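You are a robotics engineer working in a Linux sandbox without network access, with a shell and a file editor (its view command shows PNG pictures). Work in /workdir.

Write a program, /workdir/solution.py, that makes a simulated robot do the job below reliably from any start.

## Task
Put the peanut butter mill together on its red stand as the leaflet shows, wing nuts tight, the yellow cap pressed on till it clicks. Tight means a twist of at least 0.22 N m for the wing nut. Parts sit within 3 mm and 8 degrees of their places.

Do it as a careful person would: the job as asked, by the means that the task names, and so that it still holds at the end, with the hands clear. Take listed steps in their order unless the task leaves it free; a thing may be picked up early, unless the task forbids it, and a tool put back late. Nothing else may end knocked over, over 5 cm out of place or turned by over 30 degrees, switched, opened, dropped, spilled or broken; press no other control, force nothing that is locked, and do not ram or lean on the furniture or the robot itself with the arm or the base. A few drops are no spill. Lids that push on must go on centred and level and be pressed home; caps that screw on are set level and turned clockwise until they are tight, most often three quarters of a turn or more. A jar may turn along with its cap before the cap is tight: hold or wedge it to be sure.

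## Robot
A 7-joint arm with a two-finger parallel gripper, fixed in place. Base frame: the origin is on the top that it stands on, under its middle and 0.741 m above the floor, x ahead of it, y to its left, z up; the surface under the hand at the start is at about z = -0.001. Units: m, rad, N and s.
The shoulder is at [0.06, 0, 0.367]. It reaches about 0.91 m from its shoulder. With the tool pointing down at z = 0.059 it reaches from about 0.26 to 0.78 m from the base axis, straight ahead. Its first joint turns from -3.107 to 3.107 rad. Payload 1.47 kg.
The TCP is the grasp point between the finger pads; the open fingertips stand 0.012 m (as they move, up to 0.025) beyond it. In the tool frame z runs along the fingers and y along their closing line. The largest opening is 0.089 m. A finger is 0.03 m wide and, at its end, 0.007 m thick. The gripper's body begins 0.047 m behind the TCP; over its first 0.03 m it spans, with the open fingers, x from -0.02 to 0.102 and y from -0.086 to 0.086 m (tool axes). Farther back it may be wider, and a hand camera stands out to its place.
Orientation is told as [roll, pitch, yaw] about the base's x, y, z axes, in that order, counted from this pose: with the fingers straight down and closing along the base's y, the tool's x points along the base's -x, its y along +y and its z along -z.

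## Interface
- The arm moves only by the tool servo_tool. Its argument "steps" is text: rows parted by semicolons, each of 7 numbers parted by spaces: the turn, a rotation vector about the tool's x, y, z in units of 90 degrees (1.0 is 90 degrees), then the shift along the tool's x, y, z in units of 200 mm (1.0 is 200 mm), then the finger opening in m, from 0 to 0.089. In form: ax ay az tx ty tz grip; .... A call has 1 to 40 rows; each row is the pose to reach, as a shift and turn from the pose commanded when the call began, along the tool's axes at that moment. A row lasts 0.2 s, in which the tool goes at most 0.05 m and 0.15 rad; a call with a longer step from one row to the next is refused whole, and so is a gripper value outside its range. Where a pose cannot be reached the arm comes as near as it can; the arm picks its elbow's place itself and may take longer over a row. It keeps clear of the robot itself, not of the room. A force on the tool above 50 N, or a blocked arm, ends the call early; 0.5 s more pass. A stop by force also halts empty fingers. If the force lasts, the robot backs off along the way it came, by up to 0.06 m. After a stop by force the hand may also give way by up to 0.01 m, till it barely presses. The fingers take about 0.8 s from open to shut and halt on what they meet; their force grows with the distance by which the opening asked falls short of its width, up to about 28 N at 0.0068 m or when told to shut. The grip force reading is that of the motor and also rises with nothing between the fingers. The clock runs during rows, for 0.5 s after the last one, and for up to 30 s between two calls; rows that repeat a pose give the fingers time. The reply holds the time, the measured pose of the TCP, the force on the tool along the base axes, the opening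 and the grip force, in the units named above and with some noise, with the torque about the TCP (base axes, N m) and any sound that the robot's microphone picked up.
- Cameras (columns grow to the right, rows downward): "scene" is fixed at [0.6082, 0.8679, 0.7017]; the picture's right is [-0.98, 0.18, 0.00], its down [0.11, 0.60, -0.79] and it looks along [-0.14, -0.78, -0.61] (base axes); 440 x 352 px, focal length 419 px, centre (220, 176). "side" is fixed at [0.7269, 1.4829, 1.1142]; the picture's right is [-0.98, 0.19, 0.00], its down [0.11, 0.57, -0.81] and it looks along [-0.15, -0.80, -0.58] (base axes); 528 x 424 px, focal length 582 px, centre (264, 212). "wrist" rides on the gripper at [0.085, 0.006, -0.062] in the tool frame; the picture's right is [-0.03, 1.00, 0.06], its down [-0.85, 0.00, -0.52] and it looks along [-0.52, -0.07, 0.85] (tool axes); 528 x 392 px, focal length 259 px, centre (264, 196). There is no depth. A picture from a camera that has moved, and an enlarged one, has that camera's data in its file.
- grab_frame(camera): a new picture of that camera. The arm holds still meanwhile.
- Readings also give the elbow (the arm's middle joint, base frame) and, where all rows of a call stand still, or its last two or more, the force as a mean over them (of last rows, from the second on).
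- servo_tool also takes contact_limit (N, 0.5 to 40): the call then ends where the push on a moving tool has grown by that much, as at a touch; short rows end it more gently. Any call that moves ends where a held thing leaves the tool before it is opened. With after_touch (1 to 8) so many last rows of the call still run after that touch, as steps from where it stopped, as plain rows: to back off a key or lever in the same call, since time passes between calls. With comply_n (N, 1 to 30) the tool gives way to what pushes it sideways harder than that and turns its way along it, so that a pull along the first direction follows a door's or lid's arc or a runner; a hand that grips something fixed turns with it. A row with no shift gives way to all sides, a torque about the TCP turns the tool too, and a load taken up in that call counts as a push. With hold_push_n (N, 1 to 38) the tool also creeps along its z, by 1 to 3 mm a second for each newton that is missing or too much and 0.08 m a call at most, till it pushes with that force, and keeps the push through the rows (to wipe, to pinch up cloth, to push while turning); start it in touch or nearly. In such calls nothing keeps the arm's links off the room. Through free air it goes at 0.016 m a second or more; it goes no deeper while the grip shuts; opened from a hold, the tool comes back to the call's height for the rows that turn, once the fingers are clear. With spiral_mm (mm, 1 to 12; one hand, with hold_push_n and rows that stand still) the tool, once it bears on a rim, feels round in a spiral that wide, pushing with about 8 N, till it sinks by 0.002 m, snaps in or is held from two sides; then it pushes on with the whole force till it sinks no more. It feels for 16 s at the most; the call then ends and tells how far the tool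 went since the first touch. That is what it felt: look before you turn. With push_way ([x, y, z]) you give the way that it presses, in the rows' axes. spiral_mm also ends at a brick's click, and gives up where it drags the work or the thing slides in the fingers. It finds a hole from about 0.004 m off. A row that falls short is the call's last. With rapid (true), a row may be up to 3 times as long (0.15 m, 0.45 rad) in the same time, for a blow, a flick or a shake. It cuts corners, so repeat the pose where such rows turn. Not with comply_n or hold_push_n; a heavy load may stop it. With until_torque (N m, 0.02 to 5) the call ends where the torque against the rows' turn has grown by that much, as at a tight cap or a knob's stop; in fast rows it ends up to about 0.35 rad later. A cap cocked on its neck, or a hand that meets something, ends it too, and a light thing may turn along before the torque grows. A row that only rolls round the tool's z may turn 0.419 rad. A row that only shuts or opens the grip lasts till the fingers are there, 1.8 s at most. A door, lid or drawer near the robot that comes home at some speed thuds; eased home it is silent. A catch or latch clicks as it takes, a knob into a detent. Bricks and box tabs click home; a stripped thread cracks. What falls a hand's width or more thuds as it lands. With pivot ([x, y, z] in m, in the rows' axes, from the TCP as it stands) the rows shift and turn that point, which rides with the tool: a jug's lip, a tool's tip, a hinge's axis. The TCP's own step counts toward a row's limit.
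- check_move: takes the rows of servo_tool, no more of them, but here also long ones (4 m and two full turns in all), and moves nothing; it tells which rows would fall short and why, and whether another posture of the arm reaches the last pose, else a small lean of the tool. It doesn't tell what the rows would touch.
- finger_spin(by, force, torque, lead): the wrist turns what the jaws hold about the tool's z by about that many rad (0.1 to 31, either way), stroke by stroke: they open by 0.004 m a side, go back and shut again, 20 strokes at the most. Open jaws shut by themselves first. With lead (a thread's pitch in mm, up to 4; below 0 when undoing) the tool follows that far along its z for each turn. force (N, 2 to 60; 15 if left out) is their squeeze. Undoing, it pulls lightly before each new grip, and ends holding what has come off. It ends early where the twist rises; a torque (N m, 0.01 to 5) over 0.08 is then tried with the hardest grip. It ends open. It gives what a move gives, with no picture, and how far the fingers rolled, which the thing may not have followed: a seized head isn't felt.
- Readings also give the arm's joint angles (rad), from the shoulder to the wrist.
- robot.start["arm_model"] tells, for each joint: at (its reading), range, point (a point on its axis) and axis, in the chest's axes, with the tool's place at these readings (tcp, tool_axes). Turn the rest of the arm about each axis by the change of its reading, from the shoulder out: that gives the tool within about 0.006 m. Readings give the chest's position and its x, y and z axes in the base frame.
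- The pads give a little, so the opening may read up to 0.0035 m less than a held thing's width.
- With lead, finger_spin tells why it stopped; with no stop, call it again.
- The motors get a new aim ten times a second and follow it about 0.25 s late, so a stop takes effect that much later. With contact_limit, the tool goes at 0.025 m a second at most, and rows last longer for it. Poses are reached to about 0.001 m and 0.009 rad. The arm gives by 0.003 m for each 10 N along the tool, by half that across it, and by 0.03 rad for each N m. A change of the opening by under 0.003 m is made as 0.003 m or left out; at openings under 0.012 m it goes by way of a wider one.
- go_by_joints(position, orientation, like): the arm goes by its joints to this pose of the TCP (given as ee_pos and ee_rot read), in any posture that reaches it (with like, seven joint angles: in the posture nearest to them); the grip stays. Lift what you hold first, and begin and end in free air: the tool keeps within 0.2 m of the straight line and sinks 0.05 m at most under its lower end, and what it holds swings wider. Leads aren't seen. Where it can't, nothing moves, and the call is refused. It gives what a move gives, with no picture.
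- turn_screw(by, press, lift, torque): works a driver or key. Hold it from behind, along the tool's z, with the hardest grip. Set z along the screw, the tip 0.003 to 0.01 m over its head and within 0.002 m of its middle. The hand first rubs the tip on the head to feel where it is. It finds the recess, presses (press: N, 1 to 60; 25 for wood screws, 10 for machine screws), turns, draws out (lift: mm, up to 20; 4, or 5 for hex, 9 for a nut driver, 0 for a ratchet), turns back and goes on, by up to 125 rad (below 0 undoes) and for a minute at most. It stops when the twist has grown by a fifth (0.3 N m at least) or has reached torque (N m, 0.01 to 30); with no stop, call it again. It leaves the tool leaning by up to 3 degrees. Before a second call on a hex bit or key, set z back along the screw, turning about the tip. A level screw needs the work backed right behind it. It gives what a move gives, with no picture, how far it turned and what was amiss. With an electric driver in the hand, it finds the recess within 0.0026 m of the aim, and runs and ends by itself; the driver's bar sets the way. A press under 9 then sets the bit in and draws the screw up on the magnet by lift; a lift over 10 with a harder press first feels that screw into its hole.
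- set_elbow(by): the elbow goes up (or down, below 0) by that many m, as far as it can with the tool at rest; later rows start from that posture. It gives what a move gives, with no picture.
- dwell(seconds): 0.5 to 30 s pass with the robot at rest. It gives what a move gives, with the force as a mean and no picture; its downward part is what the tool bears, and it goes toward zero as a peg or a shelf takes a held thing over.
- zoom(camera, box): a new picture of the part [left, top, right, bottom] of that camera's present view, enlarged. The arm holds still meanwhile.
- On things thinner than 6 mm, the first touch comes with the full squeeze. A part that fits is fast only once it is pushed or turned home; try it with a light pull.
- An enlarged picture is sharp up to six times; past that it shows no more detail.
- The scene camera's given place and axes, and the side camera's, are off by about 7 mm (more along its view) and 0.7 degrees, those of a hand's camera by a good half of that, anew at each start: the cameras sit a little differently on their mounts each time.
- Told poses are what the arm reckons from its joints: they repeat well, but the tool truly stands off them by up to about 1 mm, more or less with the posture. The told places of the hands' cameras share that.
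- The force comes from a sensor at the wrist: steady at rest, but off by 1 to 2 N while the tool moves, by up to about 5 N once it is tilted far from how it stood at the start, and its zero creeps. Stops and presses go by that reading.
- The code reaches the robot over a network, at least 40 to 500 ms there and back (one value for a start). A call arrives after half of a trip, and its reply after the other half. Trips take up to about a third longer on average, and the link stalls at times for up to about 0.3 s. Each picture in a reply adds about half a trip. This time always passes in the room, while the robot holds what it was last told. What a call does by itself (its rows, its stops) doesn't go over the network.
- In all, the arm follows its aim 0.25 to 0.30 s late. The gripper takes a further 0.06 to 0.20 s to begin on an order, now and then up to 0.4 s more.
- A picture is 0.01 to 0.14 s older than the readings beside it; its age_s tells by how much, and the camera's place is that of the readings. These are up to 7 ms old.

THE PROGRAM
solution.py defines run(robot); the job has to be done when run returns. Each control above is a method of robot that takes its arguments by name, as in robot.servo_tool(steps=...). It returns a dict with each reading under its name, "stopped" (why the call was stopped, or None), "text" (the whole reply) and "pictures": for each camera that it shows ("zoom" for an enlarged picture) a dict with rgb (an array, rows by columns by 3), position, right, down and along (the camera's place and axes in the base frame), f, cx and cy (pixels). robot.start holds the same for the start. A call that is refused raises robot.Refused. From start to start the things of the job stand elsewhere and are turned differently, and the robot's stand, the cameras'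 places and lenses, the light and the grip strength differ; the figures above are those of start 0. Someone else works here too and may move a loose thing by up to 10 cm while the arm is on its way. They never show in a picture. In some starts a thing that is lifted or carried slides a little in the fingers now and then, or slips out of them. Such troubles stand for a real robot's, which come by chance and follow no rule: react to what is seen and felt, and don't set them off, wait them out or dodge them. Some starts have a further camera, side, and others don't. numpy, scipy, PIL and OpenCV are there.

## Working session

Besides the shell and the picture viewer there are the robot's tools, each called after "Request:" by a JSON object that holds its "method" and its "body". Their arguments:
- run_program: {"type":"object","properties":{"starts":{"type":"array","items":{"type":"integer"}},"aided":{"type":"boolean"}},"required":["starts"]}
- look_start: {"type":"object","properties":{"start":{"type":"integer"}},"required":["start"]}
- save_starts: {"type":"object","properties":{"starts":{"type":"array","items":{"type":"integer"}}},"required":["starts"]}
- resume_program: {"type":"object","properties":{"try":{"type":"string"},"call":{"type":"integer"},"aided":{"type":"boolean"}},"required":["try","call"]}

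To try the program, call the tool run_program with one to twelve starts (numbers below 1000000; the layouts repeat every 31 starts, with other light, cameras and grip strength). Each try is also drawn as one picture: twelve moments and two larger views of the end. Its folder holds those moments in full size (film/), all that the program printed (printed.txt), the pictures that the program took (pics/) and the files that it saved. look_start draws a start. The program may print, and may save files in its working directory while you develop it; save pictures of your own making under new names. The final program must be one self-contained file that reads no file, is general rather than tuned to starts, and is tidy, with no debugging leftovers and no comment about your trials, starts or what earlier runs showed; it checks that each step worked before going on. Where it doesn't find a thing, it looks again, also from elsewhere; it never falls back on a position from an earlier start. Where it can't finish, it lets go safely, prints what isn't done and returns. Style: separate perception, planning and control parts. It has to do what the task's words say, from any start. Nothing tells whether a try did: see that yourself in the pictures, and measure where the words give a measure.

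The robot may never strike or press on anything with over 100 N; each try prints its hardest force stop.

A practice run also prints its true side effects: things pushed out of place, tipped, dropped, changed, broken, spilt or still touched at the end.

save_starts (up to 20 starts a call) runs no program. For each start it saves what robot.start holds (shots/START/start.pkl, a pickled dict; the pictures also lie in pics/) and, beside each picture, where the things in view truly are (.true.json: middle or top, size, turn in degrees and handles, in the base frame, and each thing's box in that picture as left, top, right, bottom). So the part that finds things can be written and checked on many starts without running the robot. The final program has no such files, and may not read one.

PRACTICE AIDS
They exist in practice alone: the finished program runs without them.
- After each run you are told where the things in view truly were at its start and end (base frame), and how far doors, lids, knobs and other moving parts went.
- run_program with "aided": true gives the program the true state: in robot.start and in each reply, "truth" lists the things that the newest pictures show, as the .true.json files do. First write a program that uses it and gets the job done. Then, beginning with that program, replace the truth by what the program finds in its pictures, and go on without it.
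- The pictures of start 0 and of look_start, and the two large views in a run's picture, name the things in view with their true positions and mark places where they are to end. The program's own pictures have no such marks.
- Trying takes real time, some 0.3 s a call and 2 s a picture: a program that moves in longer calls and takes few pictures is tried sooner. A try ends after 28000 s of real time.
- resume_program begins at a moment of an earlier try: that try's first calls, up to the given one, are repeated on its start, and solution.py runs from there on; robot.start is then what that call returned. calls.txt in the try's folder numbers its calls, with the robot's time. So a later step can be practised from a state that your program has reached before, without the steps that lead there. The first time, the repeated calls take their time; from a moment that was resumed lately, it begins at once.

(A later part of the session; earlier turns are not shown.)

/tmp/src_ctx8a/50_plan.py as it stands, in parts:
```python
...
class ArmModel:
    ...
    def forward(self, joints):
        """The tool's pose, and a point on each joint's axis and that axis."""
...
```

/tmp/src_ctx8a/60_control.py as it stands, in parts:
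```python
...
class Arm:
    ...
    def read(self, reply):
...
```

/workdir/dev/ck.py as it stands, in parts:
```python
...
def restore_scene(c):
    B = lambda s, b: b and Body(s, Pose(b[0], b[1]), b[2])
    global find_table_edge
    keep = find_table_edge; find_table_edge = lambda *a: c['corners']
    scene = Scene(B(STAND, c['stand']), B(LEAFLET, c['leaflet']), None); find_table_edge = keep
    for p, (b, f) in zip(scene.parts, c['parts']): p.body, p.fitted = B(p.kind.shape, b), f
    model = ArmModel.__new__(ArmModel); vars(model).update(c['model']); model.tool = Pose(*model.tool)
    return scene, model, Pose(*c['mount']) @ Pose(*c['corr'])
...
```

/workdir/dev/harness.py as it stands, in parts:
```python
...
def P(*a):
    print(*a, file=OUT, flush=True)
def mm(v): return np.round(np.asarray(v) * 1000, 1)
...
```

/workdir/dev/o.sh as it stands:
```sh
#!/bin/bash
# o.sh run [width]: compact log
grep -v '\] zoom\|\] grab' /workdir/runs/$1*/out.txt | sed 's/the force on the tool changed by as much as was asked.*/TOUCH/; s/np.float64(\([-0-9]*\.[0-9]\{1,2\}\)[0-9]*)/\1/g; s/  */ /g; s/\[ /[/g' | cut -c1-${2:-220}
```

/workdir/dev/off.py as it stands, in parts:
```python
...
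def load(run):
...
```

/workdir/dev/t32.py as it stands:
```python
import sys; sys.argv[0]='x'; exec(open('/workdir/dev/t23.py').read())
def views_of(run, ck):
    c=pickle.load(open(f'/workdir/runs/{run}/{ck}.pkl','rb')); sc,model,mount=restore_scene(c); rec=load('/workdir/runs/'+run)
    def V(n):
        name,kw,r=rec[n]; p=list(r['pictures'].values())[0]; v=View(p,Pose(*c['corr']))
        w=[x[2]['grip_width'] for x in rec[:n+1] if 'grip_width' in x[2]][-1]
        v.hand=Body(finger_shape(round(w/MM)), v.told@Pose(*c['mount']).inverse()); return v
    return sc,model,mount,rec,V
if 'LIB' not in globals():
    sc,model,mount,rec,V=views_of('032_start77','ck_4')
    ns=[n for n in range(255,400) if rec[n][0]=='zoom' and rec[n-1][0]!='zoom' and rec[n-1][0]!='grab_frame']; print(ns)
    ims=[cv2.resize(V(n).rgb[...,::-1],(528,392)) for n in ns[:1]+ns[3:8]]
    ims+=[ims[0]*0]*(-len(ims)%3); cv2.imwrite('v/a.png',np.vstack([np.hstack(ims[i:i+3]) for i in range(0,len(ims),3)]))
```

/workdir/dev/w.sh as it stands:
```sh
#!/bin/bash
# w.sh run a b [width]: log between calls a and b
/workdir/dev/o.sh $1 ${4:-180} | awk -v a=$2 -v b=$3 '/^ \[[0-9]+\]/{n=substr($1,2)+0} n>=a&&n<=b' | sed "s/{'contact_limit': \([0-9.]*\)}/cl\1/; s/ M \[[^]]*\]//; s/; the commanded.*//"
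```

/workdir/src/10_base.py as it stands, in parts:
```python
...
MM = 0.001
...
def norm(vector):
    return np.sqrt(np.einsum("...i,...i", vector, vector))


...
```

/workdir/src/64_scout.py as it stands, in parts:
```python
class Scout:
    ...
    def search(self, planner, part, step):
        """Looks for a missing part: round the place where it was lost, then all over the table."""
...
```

```bash
cd /workdir && dev/w.sh 033_start83 300 500 | grep -v 'go_by\|servo' | cut -c1-130 | head -42; echo; dev/w.sh 033_start83 959 1120 | grep -v 'go_by' | grep -v 'servo.* 0\.[0-9] $' | cut -c1-130 | head -50
```

```text
PRINT Setback: the feed worm slipped out of the fingers.
===== 4 feed worm call 300
SEARCH
found [527.6 281.3 11.6] 92.56679250141805 d[0.4 -0.3 -0.6] yaw -112.0 tilt 92
refit True [-6.2 3.6 -0. ] [1.2 -0.5 0.4] [0.44 0.58] d[6.7 -3.8 -0.6] yaw -112.0 tilt 92
refit True [5. -3. 0.4] [-0.4 -0.1 -0.4] [0.86 1. ] d[1.5 -0.9 -0.9] yaw -112.0 tilt 92
refit True [0.7 0.3 -0. ] [2.9 -1.3 0.3] [0.52 0.65] d[0.9 -1.2 -0.9] yaw -112.0 tilt 92
refit True [-4.2 0.9 -0. ] [-0.4 0.2 -0.5] [0.48 1. ] d[5. -2.3 -0.9] yaw -112.0 tilt 92
PRINT Setback: the feed worm does not keep still.
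===== 4 feed worm call 343
refit True [4.1 -1.2 -0. ] [2.3 -1.1 0.5] [0.62 0.77] d[1. -0.9 -0.9] yaw -112.0 tilt 92
refit True [-3.9 1.3 -0. ] [0.2 -0.1 -0.2] [0.47 1. ] d[4.9 -2.3 -0.9] yaw -112.0 tilt 92
refit True [4. -1.4 -0. ] [1.5 -0.7 0.3] [0.63 0.77] d[0.9 -0.8 -0.9] yaw -112.0 tilt 92
refit True [-5.7 -0.5 -0. ] [0.4 -0.2 -0.2] [0.42 1. ] d[6.5 -0.4 -0.9] yaw -112.0 tilt 92
PRINT Setback: the feed worm does not keep still.
===== 4 feed worm call 355
refit False [0. 0. 0.] [0. 0. 0.] [0.35 0.64] d[6.5 -0.4 -0.9] yaw -112.0 tilt 92
PRINT Setback: the feed worm is not where it was.
===== 4 feed worm call 357
SEARCH
found [521.3 301.3 11.6] 93.01782419940746 d[6.7 -20.3 -0.6] yaw -112.0 tilt 92
refit True [58.5 -8.6 0.5] [-1.1 5.3 110.1] [0.56 1. ] d[-1. -1.8 -1.1] yaw -112.0 tilt 92
refit True [-2. -1.3 0. ] [3.1 -1.4 -0.8] [0.52 0.64] d[0.8 -1.1 -1.1] yaw -112.0 tilt 92
refit True [-0.1 -0.7 0. ] [1.5 -0.7 -0.2] [0.45 1. ] d[0.9 -0.5 -1.1] yaw -112.0 tilt 92
take [l0.95 y-59 c1.5 > l-0.67 y0 c0.0 =3.3] w21
inhand True [0.8 -0.2 0. ] [0. -0. 4.4] [0.58 1. ] d[-0.1 -0.6 -0. ] yaw -96.0 tilt 1
refit True [-1.2 -0. -0. ] [0. -0. -0.6] [0.86 1. ] d[-0.2 -0.3 0.3] yaw -101.0 tilt 0
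refit True [-0.1 -0. 0. ] [-0. 0. 0.7] [0.84 1. ] d[-0.2 -0.3 0.3] yaw -101.0 tilt 0
take [l-0.00 y2 c0.0 > l-0.00 y7 c0.0 =0.0] w21
inhand True [0.4 0.7 0. ] [-0. -0. 0.5] [0.84 0.88] d[0.1 0.7 0.5] yaw -135.0 tilt 0
host [-0.1 0.4 0. ] [0.68 0.35]
gap -0.1 [0.5 0.4] d[1. -0.6 -0.2] yaw -136.0 tilt 1
seated True [0.6 -0. 0. ] [0. 0. 1.] [0.88 0.59] d[0.6 -0.4 -0.4] yaw -136.0 tilt 0
===== 5 black spacer call 499
 [500] dwell t743 {'seconds': 0.5} [507.9 58.3 336.7] F [0.2 -0.3 0.4] w 26.8 0.0 

 [959] servo t1611 [734.4 393.6 142.4] F [0.5 0. -0.3] w 0.0 22.9 
PRINT Setback: the hopper slipped out of the fingers.
===== 12 hopper call 959
SEARCH
found [772.4 369.8 28.2] 58.60000000000001 d[1.6 0.2 -1.2] yaw -100.0 tilt 57
refit True [0.4 -0.2 0. ] [-0. -0. 0.2] [0.7 1. ] d[1.2 0.3 -1.2] yaw -100.0 tilt 57
take [l0.40 y-39 c0.2 > l0.40 y0 c0.8 =2.0] w42.6
 [996] servo t1654 [734.2 376.6 26.8] F [0.4 -0.1 -0.2] w 38.1 27.8 
 [997] servo t1656 [733.8 376.6 96. ] F [0.5 0.3 -1. ] w 38.1 27.7 
 [999] servo t1661 [360.4 315. 42.6] F [0.7 0.1 -1.2] w 38.1 28.2 
inhand True [-0.4 0.2 -0.6] [0. 0.2 0.2] [0.87 1. ] d[0.4 0.2 -0.4] yaw -43.0 tilt 57
 [1001] servo t1664 [360.4 315.1 42.4] F [0.6 0.2 -1. ] w 38.1 27.8 
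 [1002] servo t1668 cl1.5 [360.1 315.1 26.8] F [0.8 0.3 -0.2] w 38.1 27.7 stopped in row 18: TOUCH
refit True [-1.7 2.4 0. ] [0. -0. 5.9] [0.82 1. ] d[0.1 0.7 -1.2] yaw -43.0 tilt 57
refit True [1.4 0.3 0. ] [0. 0. 0.6] [0.92 0.95] d[-0.1 0.2 -1.2] yaw -43.0 tilt 58
take [l-0.20 y10 c0.0 > l0.82 y41 c0.0 =1.1] w5.3
 [1012] servo t1683 [443.7 349.8 58.9] F [0.4 0.3 -0.5] w 1.5 23.7 
PRINT Setback: the hopper is not between the fingers.
===== 12 hopper call 1014
refit True [-0.4 -0.6 0. ] [-0. -0. 2.2] [0.92 0.95] d[-0.9 0.3 -1.2] yaw -42.0 tilt 57
take [l-0.20 y12 c0.0 > l0.82 y41 c0.0 =1.1] w5.3
 [1019] servo t1693 [441.9 352.2 58.8] F [0.4 0.1 -0.3] w 2.0 24.2 
PRINT Setback: the hopper is not between the fingers.
===== 12 hopper call 1021
SEARCH
found [381.9 345.9 28.2] 58.60000000000001 d[0.1 0.1 -1.2] yaw -39.0 tilt 57
refit True [0.2 1.2 0. ] [0. -0. -0.8] [0.92 0.95] d[-0.3 -0.9 -1.2] yaw -39.0 tilt 57
take [l-0.20 y3 c0.0 > l0.82 y-43 c0.0 =1.1] w5.3
 [1058] servo t1735 [364.3 402.6 59.1] F [0.3 -0.4 0.9] w 2.0 24.6 
PRINT Setback: the hopper is not between the fingers.
===== 12 hopper call 1060
refit True [1. 0.4 0. ] [0. -0. 0.9] [0.92 0.95] d[-0.1 -1.5 -1.2] yaw -38.0 tilt 57
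take [l-0.20 y4 c0.0 > l0.82 y-43 c0.0 =1.1] w5.3
 [1065] servo t1746 [364.8 402.7 59.5] F [0.2 -0.3 0.5] w 2.0 23.7 
PRINT Setback: the hopper is not between the fingers.
===== 12 hopper call 1067
SEARCH
found [383. 346.4 28.2] 58.60000000000001 d[0. 0.6 -1.2] yaw -38.0 tilt 57
refit True [-0. 1.4 0. ] [0. 0. -0.7] [0.92 0.96] d[-0.2 -0.6 -1.2] yaw -38.0 tilt 57
take [l-0.20 y5 c0.0 > l0.82 y-43 c0.0 =1.1] w5.3
 [1104] servo t1788 [363.6 402.3 58.7] F [0. -0.1 0.7] w 2.4 24.4 
 [1105] servo t1790 [363.7 402.3 128.7] F [0.2 0.6 -1.1] w 2.4 24.8 
 [1108] servo t1796 [525. 101.3 286.4] F [0.2 0.1 -0.9] w 2.4 24.3 
inhand True [-1.8 2.3 -1.2] [-0. 0. -0.8] [0.89 0.69] d[0.9 0.9 0.9] yaw -132.0 tilt 2
host [-0.5 0.2 0. ] [0.81 0.46]
 [1111] servo t1800 [524.4 103.8 276.7] F [0.5 0.2 -1.1] w 2.4 24.4 
 [1112] servo t1808 cl5 [525.1 103.8 180.9] F [0.5 1.2 1.7] w 2.4 24.6 
 [1113] servo t1810 cl5 [525. 104.1 180.4] F [0.9 1. 1.5] w 2.4 24.5 stopped in row 5: TOUCH
gap 0.2 [0.6 0.7] d[-0.1 0.1 1.9] yaw -132.0 tilt 2
seated True [0.4 0.2 0. ] [0. 0. 0.] [0.94 0.7 ] d[0.6 0.7 1. ] yaw -131.0 tilt 0
```

```bash
cd /workdir && dev/w.sh 033_start84 183 292 | grep -v 'go_by\|servo' | cut -c1-150; python3 - <<'EOF'
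import pickle
f=open('/workdir/runs/033_start84/rec.pkl','rb'); n=-1; last=None
while n<730:
    name,kw,r=pickle.load(f); n+=1
    for t in r.get('truth') or []:
        if t['name']=='mill spindle' and n>280 and t['yaw']!=last: print(n,t['yaw'],t['tilt'],end=' | '); last=t['yaw']
EOF
echo; dev/w.sh 033_start85 342 470 | grep -v 'go_by\|servo' | cut -c1-130 | head -14;  dev/w.sh 033_start85 770 850 | grep -v 'go_by.* 0\.[0-9] $\|servo.* 0\.[0-9] $' | cut -c1-160 | head -40; dev/w.sh 033_start85 1200 1222 | grep -v 'go_by\|servo' | cut -c1-130
```

```text
PRINT Setback: the spindle slipped out of the fingers.
===== 2 spindle call 183
SEARCH
found [750.1 218.8 5.8] 93.05432088069963 d[0.9 1.2 0.2] yaw -71.0 tilt 93
MISSING spindle block
refit True [0.2 -0. 0. ] [0. 0. -0.] [0.91 0.84] d[0. 0.8 0.6] yaw -35.0 tilt 0
take [l0.40 y43 c0.0 > l0.40 y-5 c0.8 =1.7] w5.3
INJECT drop
PRINT Setback: the hopper slipped out of the fingers.
===== 2 spindle call 223
PRINT Setback: there is no way to take the spindle.
===== 2 spindle call 223
SEARCH
found [697. 189.7 5.8] 92.85199039751252 d[1. 1.3 0.2] yaw -52.0 tilt 93
MISSING spindle block
refit True [0. 1.2 -0. ] [0.3 -0.5 0. ] [0.77 0.87] d[0.9 0. 0.2] yaw -52.0 tilt 93
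take [l-0.40 y-70 c0.1 > l1.22 y111 c0.0 =3.0] w12
inhand True [-0.3 -0.2 3.1] [-0. 1.6 -5.2] [0.55 0.83] d[-1.4 1.9 -2.8] yaw -55.0 tilt 1
host [0. 0. 0.] [0.39 0. ]
gap 3.3 [0.3 0.7] d[-1.9 1.4 -2.2] yaw -49.0 tilt 2
inhand True [0.1 -0.2 0. ] [-0. 0. -1.3] [0.5 0.78] d[-0.9 1.6 -2.5] yaw -49.0 tilt 2
gap 0.8 [0.3 0.4] d[-0.9 0.7 -0.7] yaw -48.0 tilt 2
seated True [0.7 -0. 0. ] [0. -0. 3.9] [0.74 1. ] d[0.5 0.3 0.1] yaw -48.0 tilt 0
===== 3 toothed plate call 280
 [281] dwell t350 {'seconds': 0.5} [546. 122.9 234.8] F [0.9 1. -0.6] w 18.7 0.1 
refit True [-0.6 0.6 0. ] [0. 0. -3.6] [0.87 0.85] d[0.3 -0.3 -0.1] yaw 164.0 tilt 0
281 -48.0 0 | 363 -49.0 1 | 383 -50.0 1 | 387 -49.0 0 | 388 -50.0 0 | 440 -51.0 0 | 453 -52.0 0 | 541 -53.0 0 | 564 -54.0 0 | 577 -55.0 1 | 590 -56.0 0 | 690 -57.0 1 | 703 -58.0 1 | 713 -59.0 1 | 716 -60.0 1 | 722 -67.0 1 | 723 -66.0 0 | 
PRINT Setback: the feed worm slipped out of the fingers.
===== 4 feed worm call 342
SEARCH
found [457.3 243.2 11. ] 92.56032924913701 d[1.7 0.8 -0. ] yaw -91.0 tilt 92
refit True [0.5 -0.2 0. ] [-4.2 0.2 0.4] [0.55 1. ] d[1.2 0.9 -0. ] yaw -91.0 tilt 92
refit True [-0. -0. -0.] [-5.5 0.2 0.2] [0.55 1. ] d[1.2 0.9 -0. ] yaw -91.0 tilt 92
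refit True [-0.1 0.4 0. ] [1.8 -0.1 -0.1] [0.72 1. ] d[1.3 0.6 -0. ] yaw -91.0 tilt 92
take [l-0.00 y-34 c0.0 > l1.20 y-122 c0.5 =4.3] w33
inhand True [0.2 0.1 0. ] [0. -0. 1.7] [0.74 0.97] d[-0.8 0.2 0.6] yaw -134.0 tilt 24
refit False [0. 0. 0.] [0. 0. 0.] [0.06 0.5 ] d[48.3 -32.4 -17.3] yaw -116.0 tilt 92
PRINT Setback: the feed worm did not stay where it was put.
===== 4 feed worm call 396
SEARCH
 [770] servo t979 [150.3 313.1 124.3] F [-1.7 1.2 0.7] w 0.0 19.6 
PRINT Setback: the wing nut slipped out of the fingers.
===== 10 wing nut call 770
SEARCH
found [177.7 390. 3.7] 89.98333645775335 d[0.3 2. 0.3] yaw 13.0 tilt 90
refit True [0.1 0.9 0. ] [0.2 -0.7 0.3] [0.82 1. ] d[0.2 1.1 0.3] yaw 13.0 tilt 90
take [l-0.03 y-60 c0.1 > l1.16 y-121 c0.9 =1.6] w21.6
 [807] servo t1011 [178.6 391.1 22. ] F [-0.5 0.3 0.1] w 20.9 27.6 
 [808] servo t1013 [177.7 390.3 92.1] F [0. 0.4 0.3] w 20.9 28.1 
 [809] go_by t1014 [208.6 443. 152.6] F [0. 0.5 -0.3] w 20.9 28.0 
 [810] go_by t1016 [174.3 456.5 138.2] F [-0.7 0.5 -0.1] w 20.9 27.5 
 [811] go_by t1017 [150.5 484.2 125.3] F [-0.6 0.3 -0.1] w 20.9 27.6 
 REFUSED go_by_joints it found no way there; nothing moved
 REFUSED go_by_joints it found no way there; nothing moved
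 [812] go_by t1019 [149.2 505.9 119. ] F [-0.8 0.4 -0.5] w 20.9 28.5 
 REFUSED go_by_joints it found no way there; nothing moved
 [813] go_by t1020 [143.7 512.8 115.3] F [-0.2 0.3 -0.3] w 20.9 27.9 
 REFUSED go_by_joints it found no way there; nothing moved
 [814] servo t1021 [136. 518.2 112. ] F [-0.2 -0.1 -0.3] w 20.9 27.4 
 REFUSED go_by_joints it found no way there; nothing moved
 REFUSED go_by_joints it found no way there; nothing moved
 REFUSED go_by_joints it found no way there; nothing moved
 [815] servo t1022 [125.7 520.4 107.5] F [-0.3 -0.2 -0.4] w 20.9 28.3 
 REFUSED go_by_joints it found no way there; nothing moved
 [816] servo t1023 [112.7 519.7 105. ] F [-0.2 -0.5 -0.5] w 20.9 28.3 
 REFUSED go_by_joints it found no way there; nothing moved
 REFUSED go_by_joints it found no way there; nothing moved
 [817] servo t1024 [112.7 519.7 105. ] F [-0.5 -0.2 -0.9] w 20.9 28.3 stopped in row 1: the arm was blocked (arm near the robot's body)
PRINT Setback: the arm did not get through.
 [818] go_by t1025 [172.5 519.5 165.2] F [-0.4 0. -0.3] w 20.9 27.7 
 [819] go_by t1027 [118.8 488.5 131.8] F [-1.3 0.8 0.5] w 20.9 28.2 
 [820] go_by t1029 [108.6 479.9 115.1] F [-0.8 0.5 0.1] w 20.9 27.8 
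 [821] go_by t1030 [79.8 474.8 98.3] F [-0.2 0.5 0. ] w 20.9 28.1 
 [822] servo t1032 [79.4 475. 38.2] F [-0.2 0. 0. ] w 20.9 27.5 
 [823] servo t1033 [79.4 475. 38.3] F [-0.1 0. 0. ] w 20.9 28.3 
 [824] servo t1037 cl1.5 [79.8 475.4 22.1] F [-0.1 0.5 0.1] w 20.9 28.6 
refit True [-0.9 0.7 -0. ] [-0.4 0. -0.1] [0.83 1. ] d[0.2 0.9 0.3] yaw 88.0 tilt 90
===== 10 wing nut call 827
refit True [-0. -0.1 0. ] [0.5 -0. 0.3] [0.82 1. ] d[0.2 1.1 0.3] yaw 88.0 tilt 90
take [l-0.03 y0 c0.0 > l1.16 y-121 c0.9 =1.5] w21.6
refit True [1.1 0.6 0. ] [0. 0. 0.1] [0.81 1. ] d[0.3 0.6 0.9] yaw 94.0 tilt 0
take [l0.00 y-76 c0.2 > l0.00 y39 c0.0 =0.7] w14.6
inhand True [1.9 -0.8 0. ] [-0. 0. 0.7] [0.69 0.75] d[0.4 2.1 -0.3] yaw -92.0 tilt 3
host [-0.6 -0.2 0. ] [0.58 0.27]
gap 6.4 [0.1 0.9] d[0.2 2. -1.2] yaw -92.0 tilt 3
inhand True [-0. 0.4 0. ] [-0. -0. 0.1] [0.7 0.63] d[0.2 1.5 -0.5] yaw -92.0 tilt 3
gap 1.7 [-0.4 -4.9] d[0.6 11.4 4.8] yaw -92.0 tilt 3
seated False [0. 0. 0.] [0. 0. 0.] [0.36 0.88] d[0.9 -5.7 1.9] yaw -91.0 tilt 8
PRINT Setback: the crank is not seen in its seat.
===== 13 crank call 1221
SEARCH
```

```bash
cd /workdir && grep -c REFUSED runs/0{28,30,31,32,33}*/out.txt | grep -v ':0' | tr '\n' ' '; dev/w.sh 033_start85 1212 1221 | cut -c1-150; cat > dev/t35.py <<'EOF'
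LIB=1; exec(open('/workdir/dev/t32.py').read())
def light(run):
    f=open(f'/workdir/runs/{run}/rec.pkl','rb'); out=[]
    while True:
        try: n,kw,r=pickle.load(f)
        except EOFError: return out
        r.pop('pictures',None); out.append((n,kw,r))
if 'LIB2' not in globals():
  for run in ('033_start85','030_start72'):
    sc,model,mount=restore_scene(pickle.load(open(f'runs/{run}/ck_0.pkl','rb'))); rec=light(run)
    L=open(f'runs/{run}/out.txt').read().splitlines(); ns=sorted({int(re.search(r'\[(\d+)\]',b).group(1)) for a,b in zip(L,L[1:]) if 'REFUSED' in a and '[' in b})
    for n in ns:
        q=np.array(rec[n][2]['joint angles']); tool,P,_=model.forward(q); cam=(tool@mount).p; line=np.linspace(P[3],P[5],30)
        print(run,n,rec[n][0][:5],q,'cam-fore %.0f'%(norm(line-cam).min()/MM),mm(P[3]),mm(P[5]),(rec[n][2]['stopped'] or '')[:60])
EOF
python3 dev/t35.py
```

```text
runs/028_start66/out.txt:1 runs/030_start64/out.txt:16 runs/030_start69/out.txt:12 runs/030_start71/out.txt:1 runs/030_start72/out.txt:1 runs/031_start73/out.txt:1 runs/031_start74/out.txt:12 runs/032_start76/out.txt:3 runs/032_start77/out.txt:13 runs/032_start78/out.txt:7 runs/033_start82/out.txt:75 runs/033_start84/out.txt:1 runs/033_start85/out.txt:47  [1213] servo t1730 [303.7 275.4 223.7] F [-1.3 0.5 -0.5] w 13.2 27.6 
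 [1214] servo t1736 cl5 [304.6 276.5 194.8] F [-1.2 0.3 -1.1] w 13.2 27.4 stopped in row 26: TOUCH
gap 6.4 [0.1 0.9] d[0.2 2. -1.2] yaw -92.0 tilt 3
 [1215] servo t1737 [304.2 276. 197.1] F [-1.3 0.3 -1. ] w 13.2 28.1 
inhand True [-0. 0.4 0. ] [-0. -0. 0.1] [0.7 0.63] d[0.2 1.5 -0.5] yaw -92.0 tilt 3
 [1217] servo t1739 [304.1 281.1 196.6] F [-0.9 -10.5 3.3] w 13.2 27.9 
 [1218] servo t1740 cl5 [304.4 280.4 196.1] F [-1.3 -2.5 0.4] w 13.2 28.0 stopped in row 4: TOUCH
gap 1.7 [-0.4 -4.9] d[0.6 11.4 4.8] yaw -92.0 tilt 3
 [1219] servo t1742 [304. 281.5 196. ] F [-1.1 0.6 0. ] w 20.4 0.1 
 [1220] servo t1743 [304.8 282. 295.5] F [-1.2 0.7 0. ] w 20.4 0.1 
seated False [0. 0. 0.] [0. 0. 0.] [0.36 0.88] d[0.9 -5.7 1.9] yaw -91.0 tilt 8
PRINT Setback: the crank is not seen in its seat.
===== 13 crank call 1221
SEARCH
033_start85 316 go_by [ 0.86 -0.08  0.41  2.64  1.34 -0.1  -1.22] cam-fore 228 [ 60.1  32.3 662.9] [142.4 269.4 417.3] 
033_start85 387 go_by [ 1.71  0.97 -0.21  1.37 -0.53  1.46  2.25] cam-fore 194 [ 33.2 270.  489.7] [ 57.2 572.3 312.8] 
033_start85 388 go_by [ 1.84  1.13 -0.21  1.16 -0.52  1.66  2.37] cam-fore 187 [ -6.5 279.5 445.4] [-30.3 590.  283.1] 
033_start85 389 servo [ 1.87  1.28 -0.01  0.94 -0.69  1.92  2.56] cam-fore 166 [-27.1 282.8 400.5] [-119.5  588.4  254.3] 
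033_start85 812 go_by [ 1.85  0.7  -0.24  1.78 -0.57  1.08  2.32] cam-fore 192 [  9.4 223.1 557.6] [ 16.6 499.  340.5] 
033_start85 813 go_by [ 1.87  0.79 -0.24  1.66 -0.55  1.19  2.36] cam-fore 191 [ -1.  237.  536.6] [ -1.6 519.6 328.1] 
033_start85 814 servo [ 1.87  0.88 -0.2   1.53 -0.56  1.32  2.4 ] cam-fore 190 [ -5.1 250.3 514.6] [-21.2 539.7 316.4] 
033_start85 815 servo [ 1.87  0.97 -0.18  1.4  -0.57  1.45  2.44] cam-fore 189 [-11.3 261.9 489.5] [-41.7 556.5 301. ] 
033_start85 816 servo [ 1.89  1.06 -0.16  1.29 -0.58  1.57  2.48] cam-fore 186 [-18.9 269.5 466.2] [-64.7 567.6 286.5] 
033_start85 817 servo [ 1.88  1.05 -0.16  1.29 -0.58  1.57  2.48] cam-fore 186 [-18.4 269.2 467.3] [-64.  567.4 287.5] stopped in row 1: the arm was blocked (arm near the robot's 
033_start85 838 go_by [ 1.93  0.71 -0.28  1.73 -0.73  1.15  2.23] cam-fore 194 [ -6.2 220.1 556.3] [-10.7 507.5 354.5] 
033_start85 839 servo [ 1.89  0.79 -0.22  1.61 -0.72  1.31  2.3 ] cam-fore 192 [ -5.1 235.6 537.1] [-21.7 528.6 344.3] 
033_start85 840 servo [ 1.85  0.87 -0.17  1.48 -0.72  1.47  2.37] cam-fore 191 [ -3.4 249.  517.4] [-32.3 548.4 336.1] 
033_start85 841 servo [ 1.87  0.95 -0.18  1.36 -0.67  1.6   2.41] cam-fore 188 [-10.4 259.6 494.7] [-43.2 564.4 323.3] 
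033_start85 842 servo [ 1.89  1.03 -0.2   1.25 -0.62  1.73  2.46] cam-fore 182 [-16.9 267.5 472.9] [-55.1 577.  311.5] 
033_start85 843 servo [ 1.89  1.03 -0.2   1.25 -0.62  1.73  2.46] cam-fore 182 [-16.7 267.7 472.4] [-54.7 577.3 311. ] stopped in row 2: the arm was blocked (arm near the robot's 
033_start85 844 go_by [ 1.92  0.7  -0.25  1.73 -0.74  1.16  2.22] cam-fore 195 [ -4.7 218.8 558.4] [-15.3 506.4 357.3] 
033_start85 865 go_by [ 1.92  0.71 -0.27  1.73 -0.73  1.15  2.23] cam-fore 194 [ -4.9 219.9 556.9] [-10.7 507.5 355.4] 
033_start85 866 servo [ 1.89  0.79 -0.22  1.6  -0.72  1.31  2.29] cam-fore 193 [ -4.8 234.9 538.1] [-21.1 529.1 347.1] 
033_start85 867 servo [ 1.85  0.86 -0.17  1.49 -0.72  1.46  2.37] cam-fore 191 [ -3.3 248.7 517.9] [-32.  547.5 335.8] 
033_start85 868 servo [ 1.87  0.95 -0.19  1.36 -0.67  1.61  2.41] cam-fore 188 [-10.3 259.9 494.2] [-42.6 564.7 322.9] 
033_start85 869 servo [ 1.89  1.04 -0.2   1.25 -0.62  1.73  2.47] cam-fore 181 [-17.4 267.8 471.6] [-55.5 577.3 310. ] 
033_start85 870 servo [ 1.88  1.13 -0.12  1.15 -0.64  1.78  2.52] cam-fore 176 [-20.5 276.1 444. ] [-81.8 581.4 281.7] 
033_start85 871 servo [ 1.91  1.23 -0.1   1.04 -0.6   1.81  2.55] cam-fore 173 [-32.5 278.9 415.2] [-110.7  581.   254.2] 
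033_start85 994 go_by [ 1.37  0.04  0.01  2.46  0.02  0.19 -0.23] cam-fore 247 [ 72.1  61.6 658. ] [124.3 324.5 431.1] 
033_start85 999 go_by [ 1.87  0.7  -0.21  1.7  -0.92  1.27  2.36] cam-fore 191 [  4.1 221.  558.5] [ -8.7 512.6 363.2] 
033_start85 1000 go_by [ 1.87  0.78 -0.21  1.59 -0.84  1.38  2.39] cam-fore 190 [ -2.  235.2 538.7] [-19.8 532.1 352. ] 
033_start85 1001 servo [ 1.88  0.87 -0.21  1.48 -0.76  1.5   2.41] cam-fore 190 [ -7.4 248.3 517. ] [-30.5 550.  338.8] 
033_start85 1002 servo [ 1.88  0.95 -0.21  1.36 -0.69  1.62  2.43] cam-fore 187 [-12.3 259.  494.9] [-42.  565.4 325.9] 
033_start85 1003 servo [ 1.89  1.04 -0.2   1.25 -0.62  1.73  2.46] cam-fore 181 [-16.9 267.9 471.8] [-55.1 577.6 310.8] 
033_start85 1004 servo [ 1.89  1.13 -0.13  1.14 -0.62  1.78  2.51] cam-fore 177 [-22.3 275.6 444.1] [-82.9 581.9 283.4] 
033_start85 1005 servo [ 1.9   1.23 -0.08  1.04 -0.62  1.82  2.55] cam-fore 172 [-30.7 279.4 415.7] [-111.5  581.6  256. ] 
030_start72 292 go_by [ 0.48  0.22  0.28  2.56 -1.33  0.01  1.23] cam-fore 228 [153.5  64.7 642.2] [285.6 211.9 352. ] 
```

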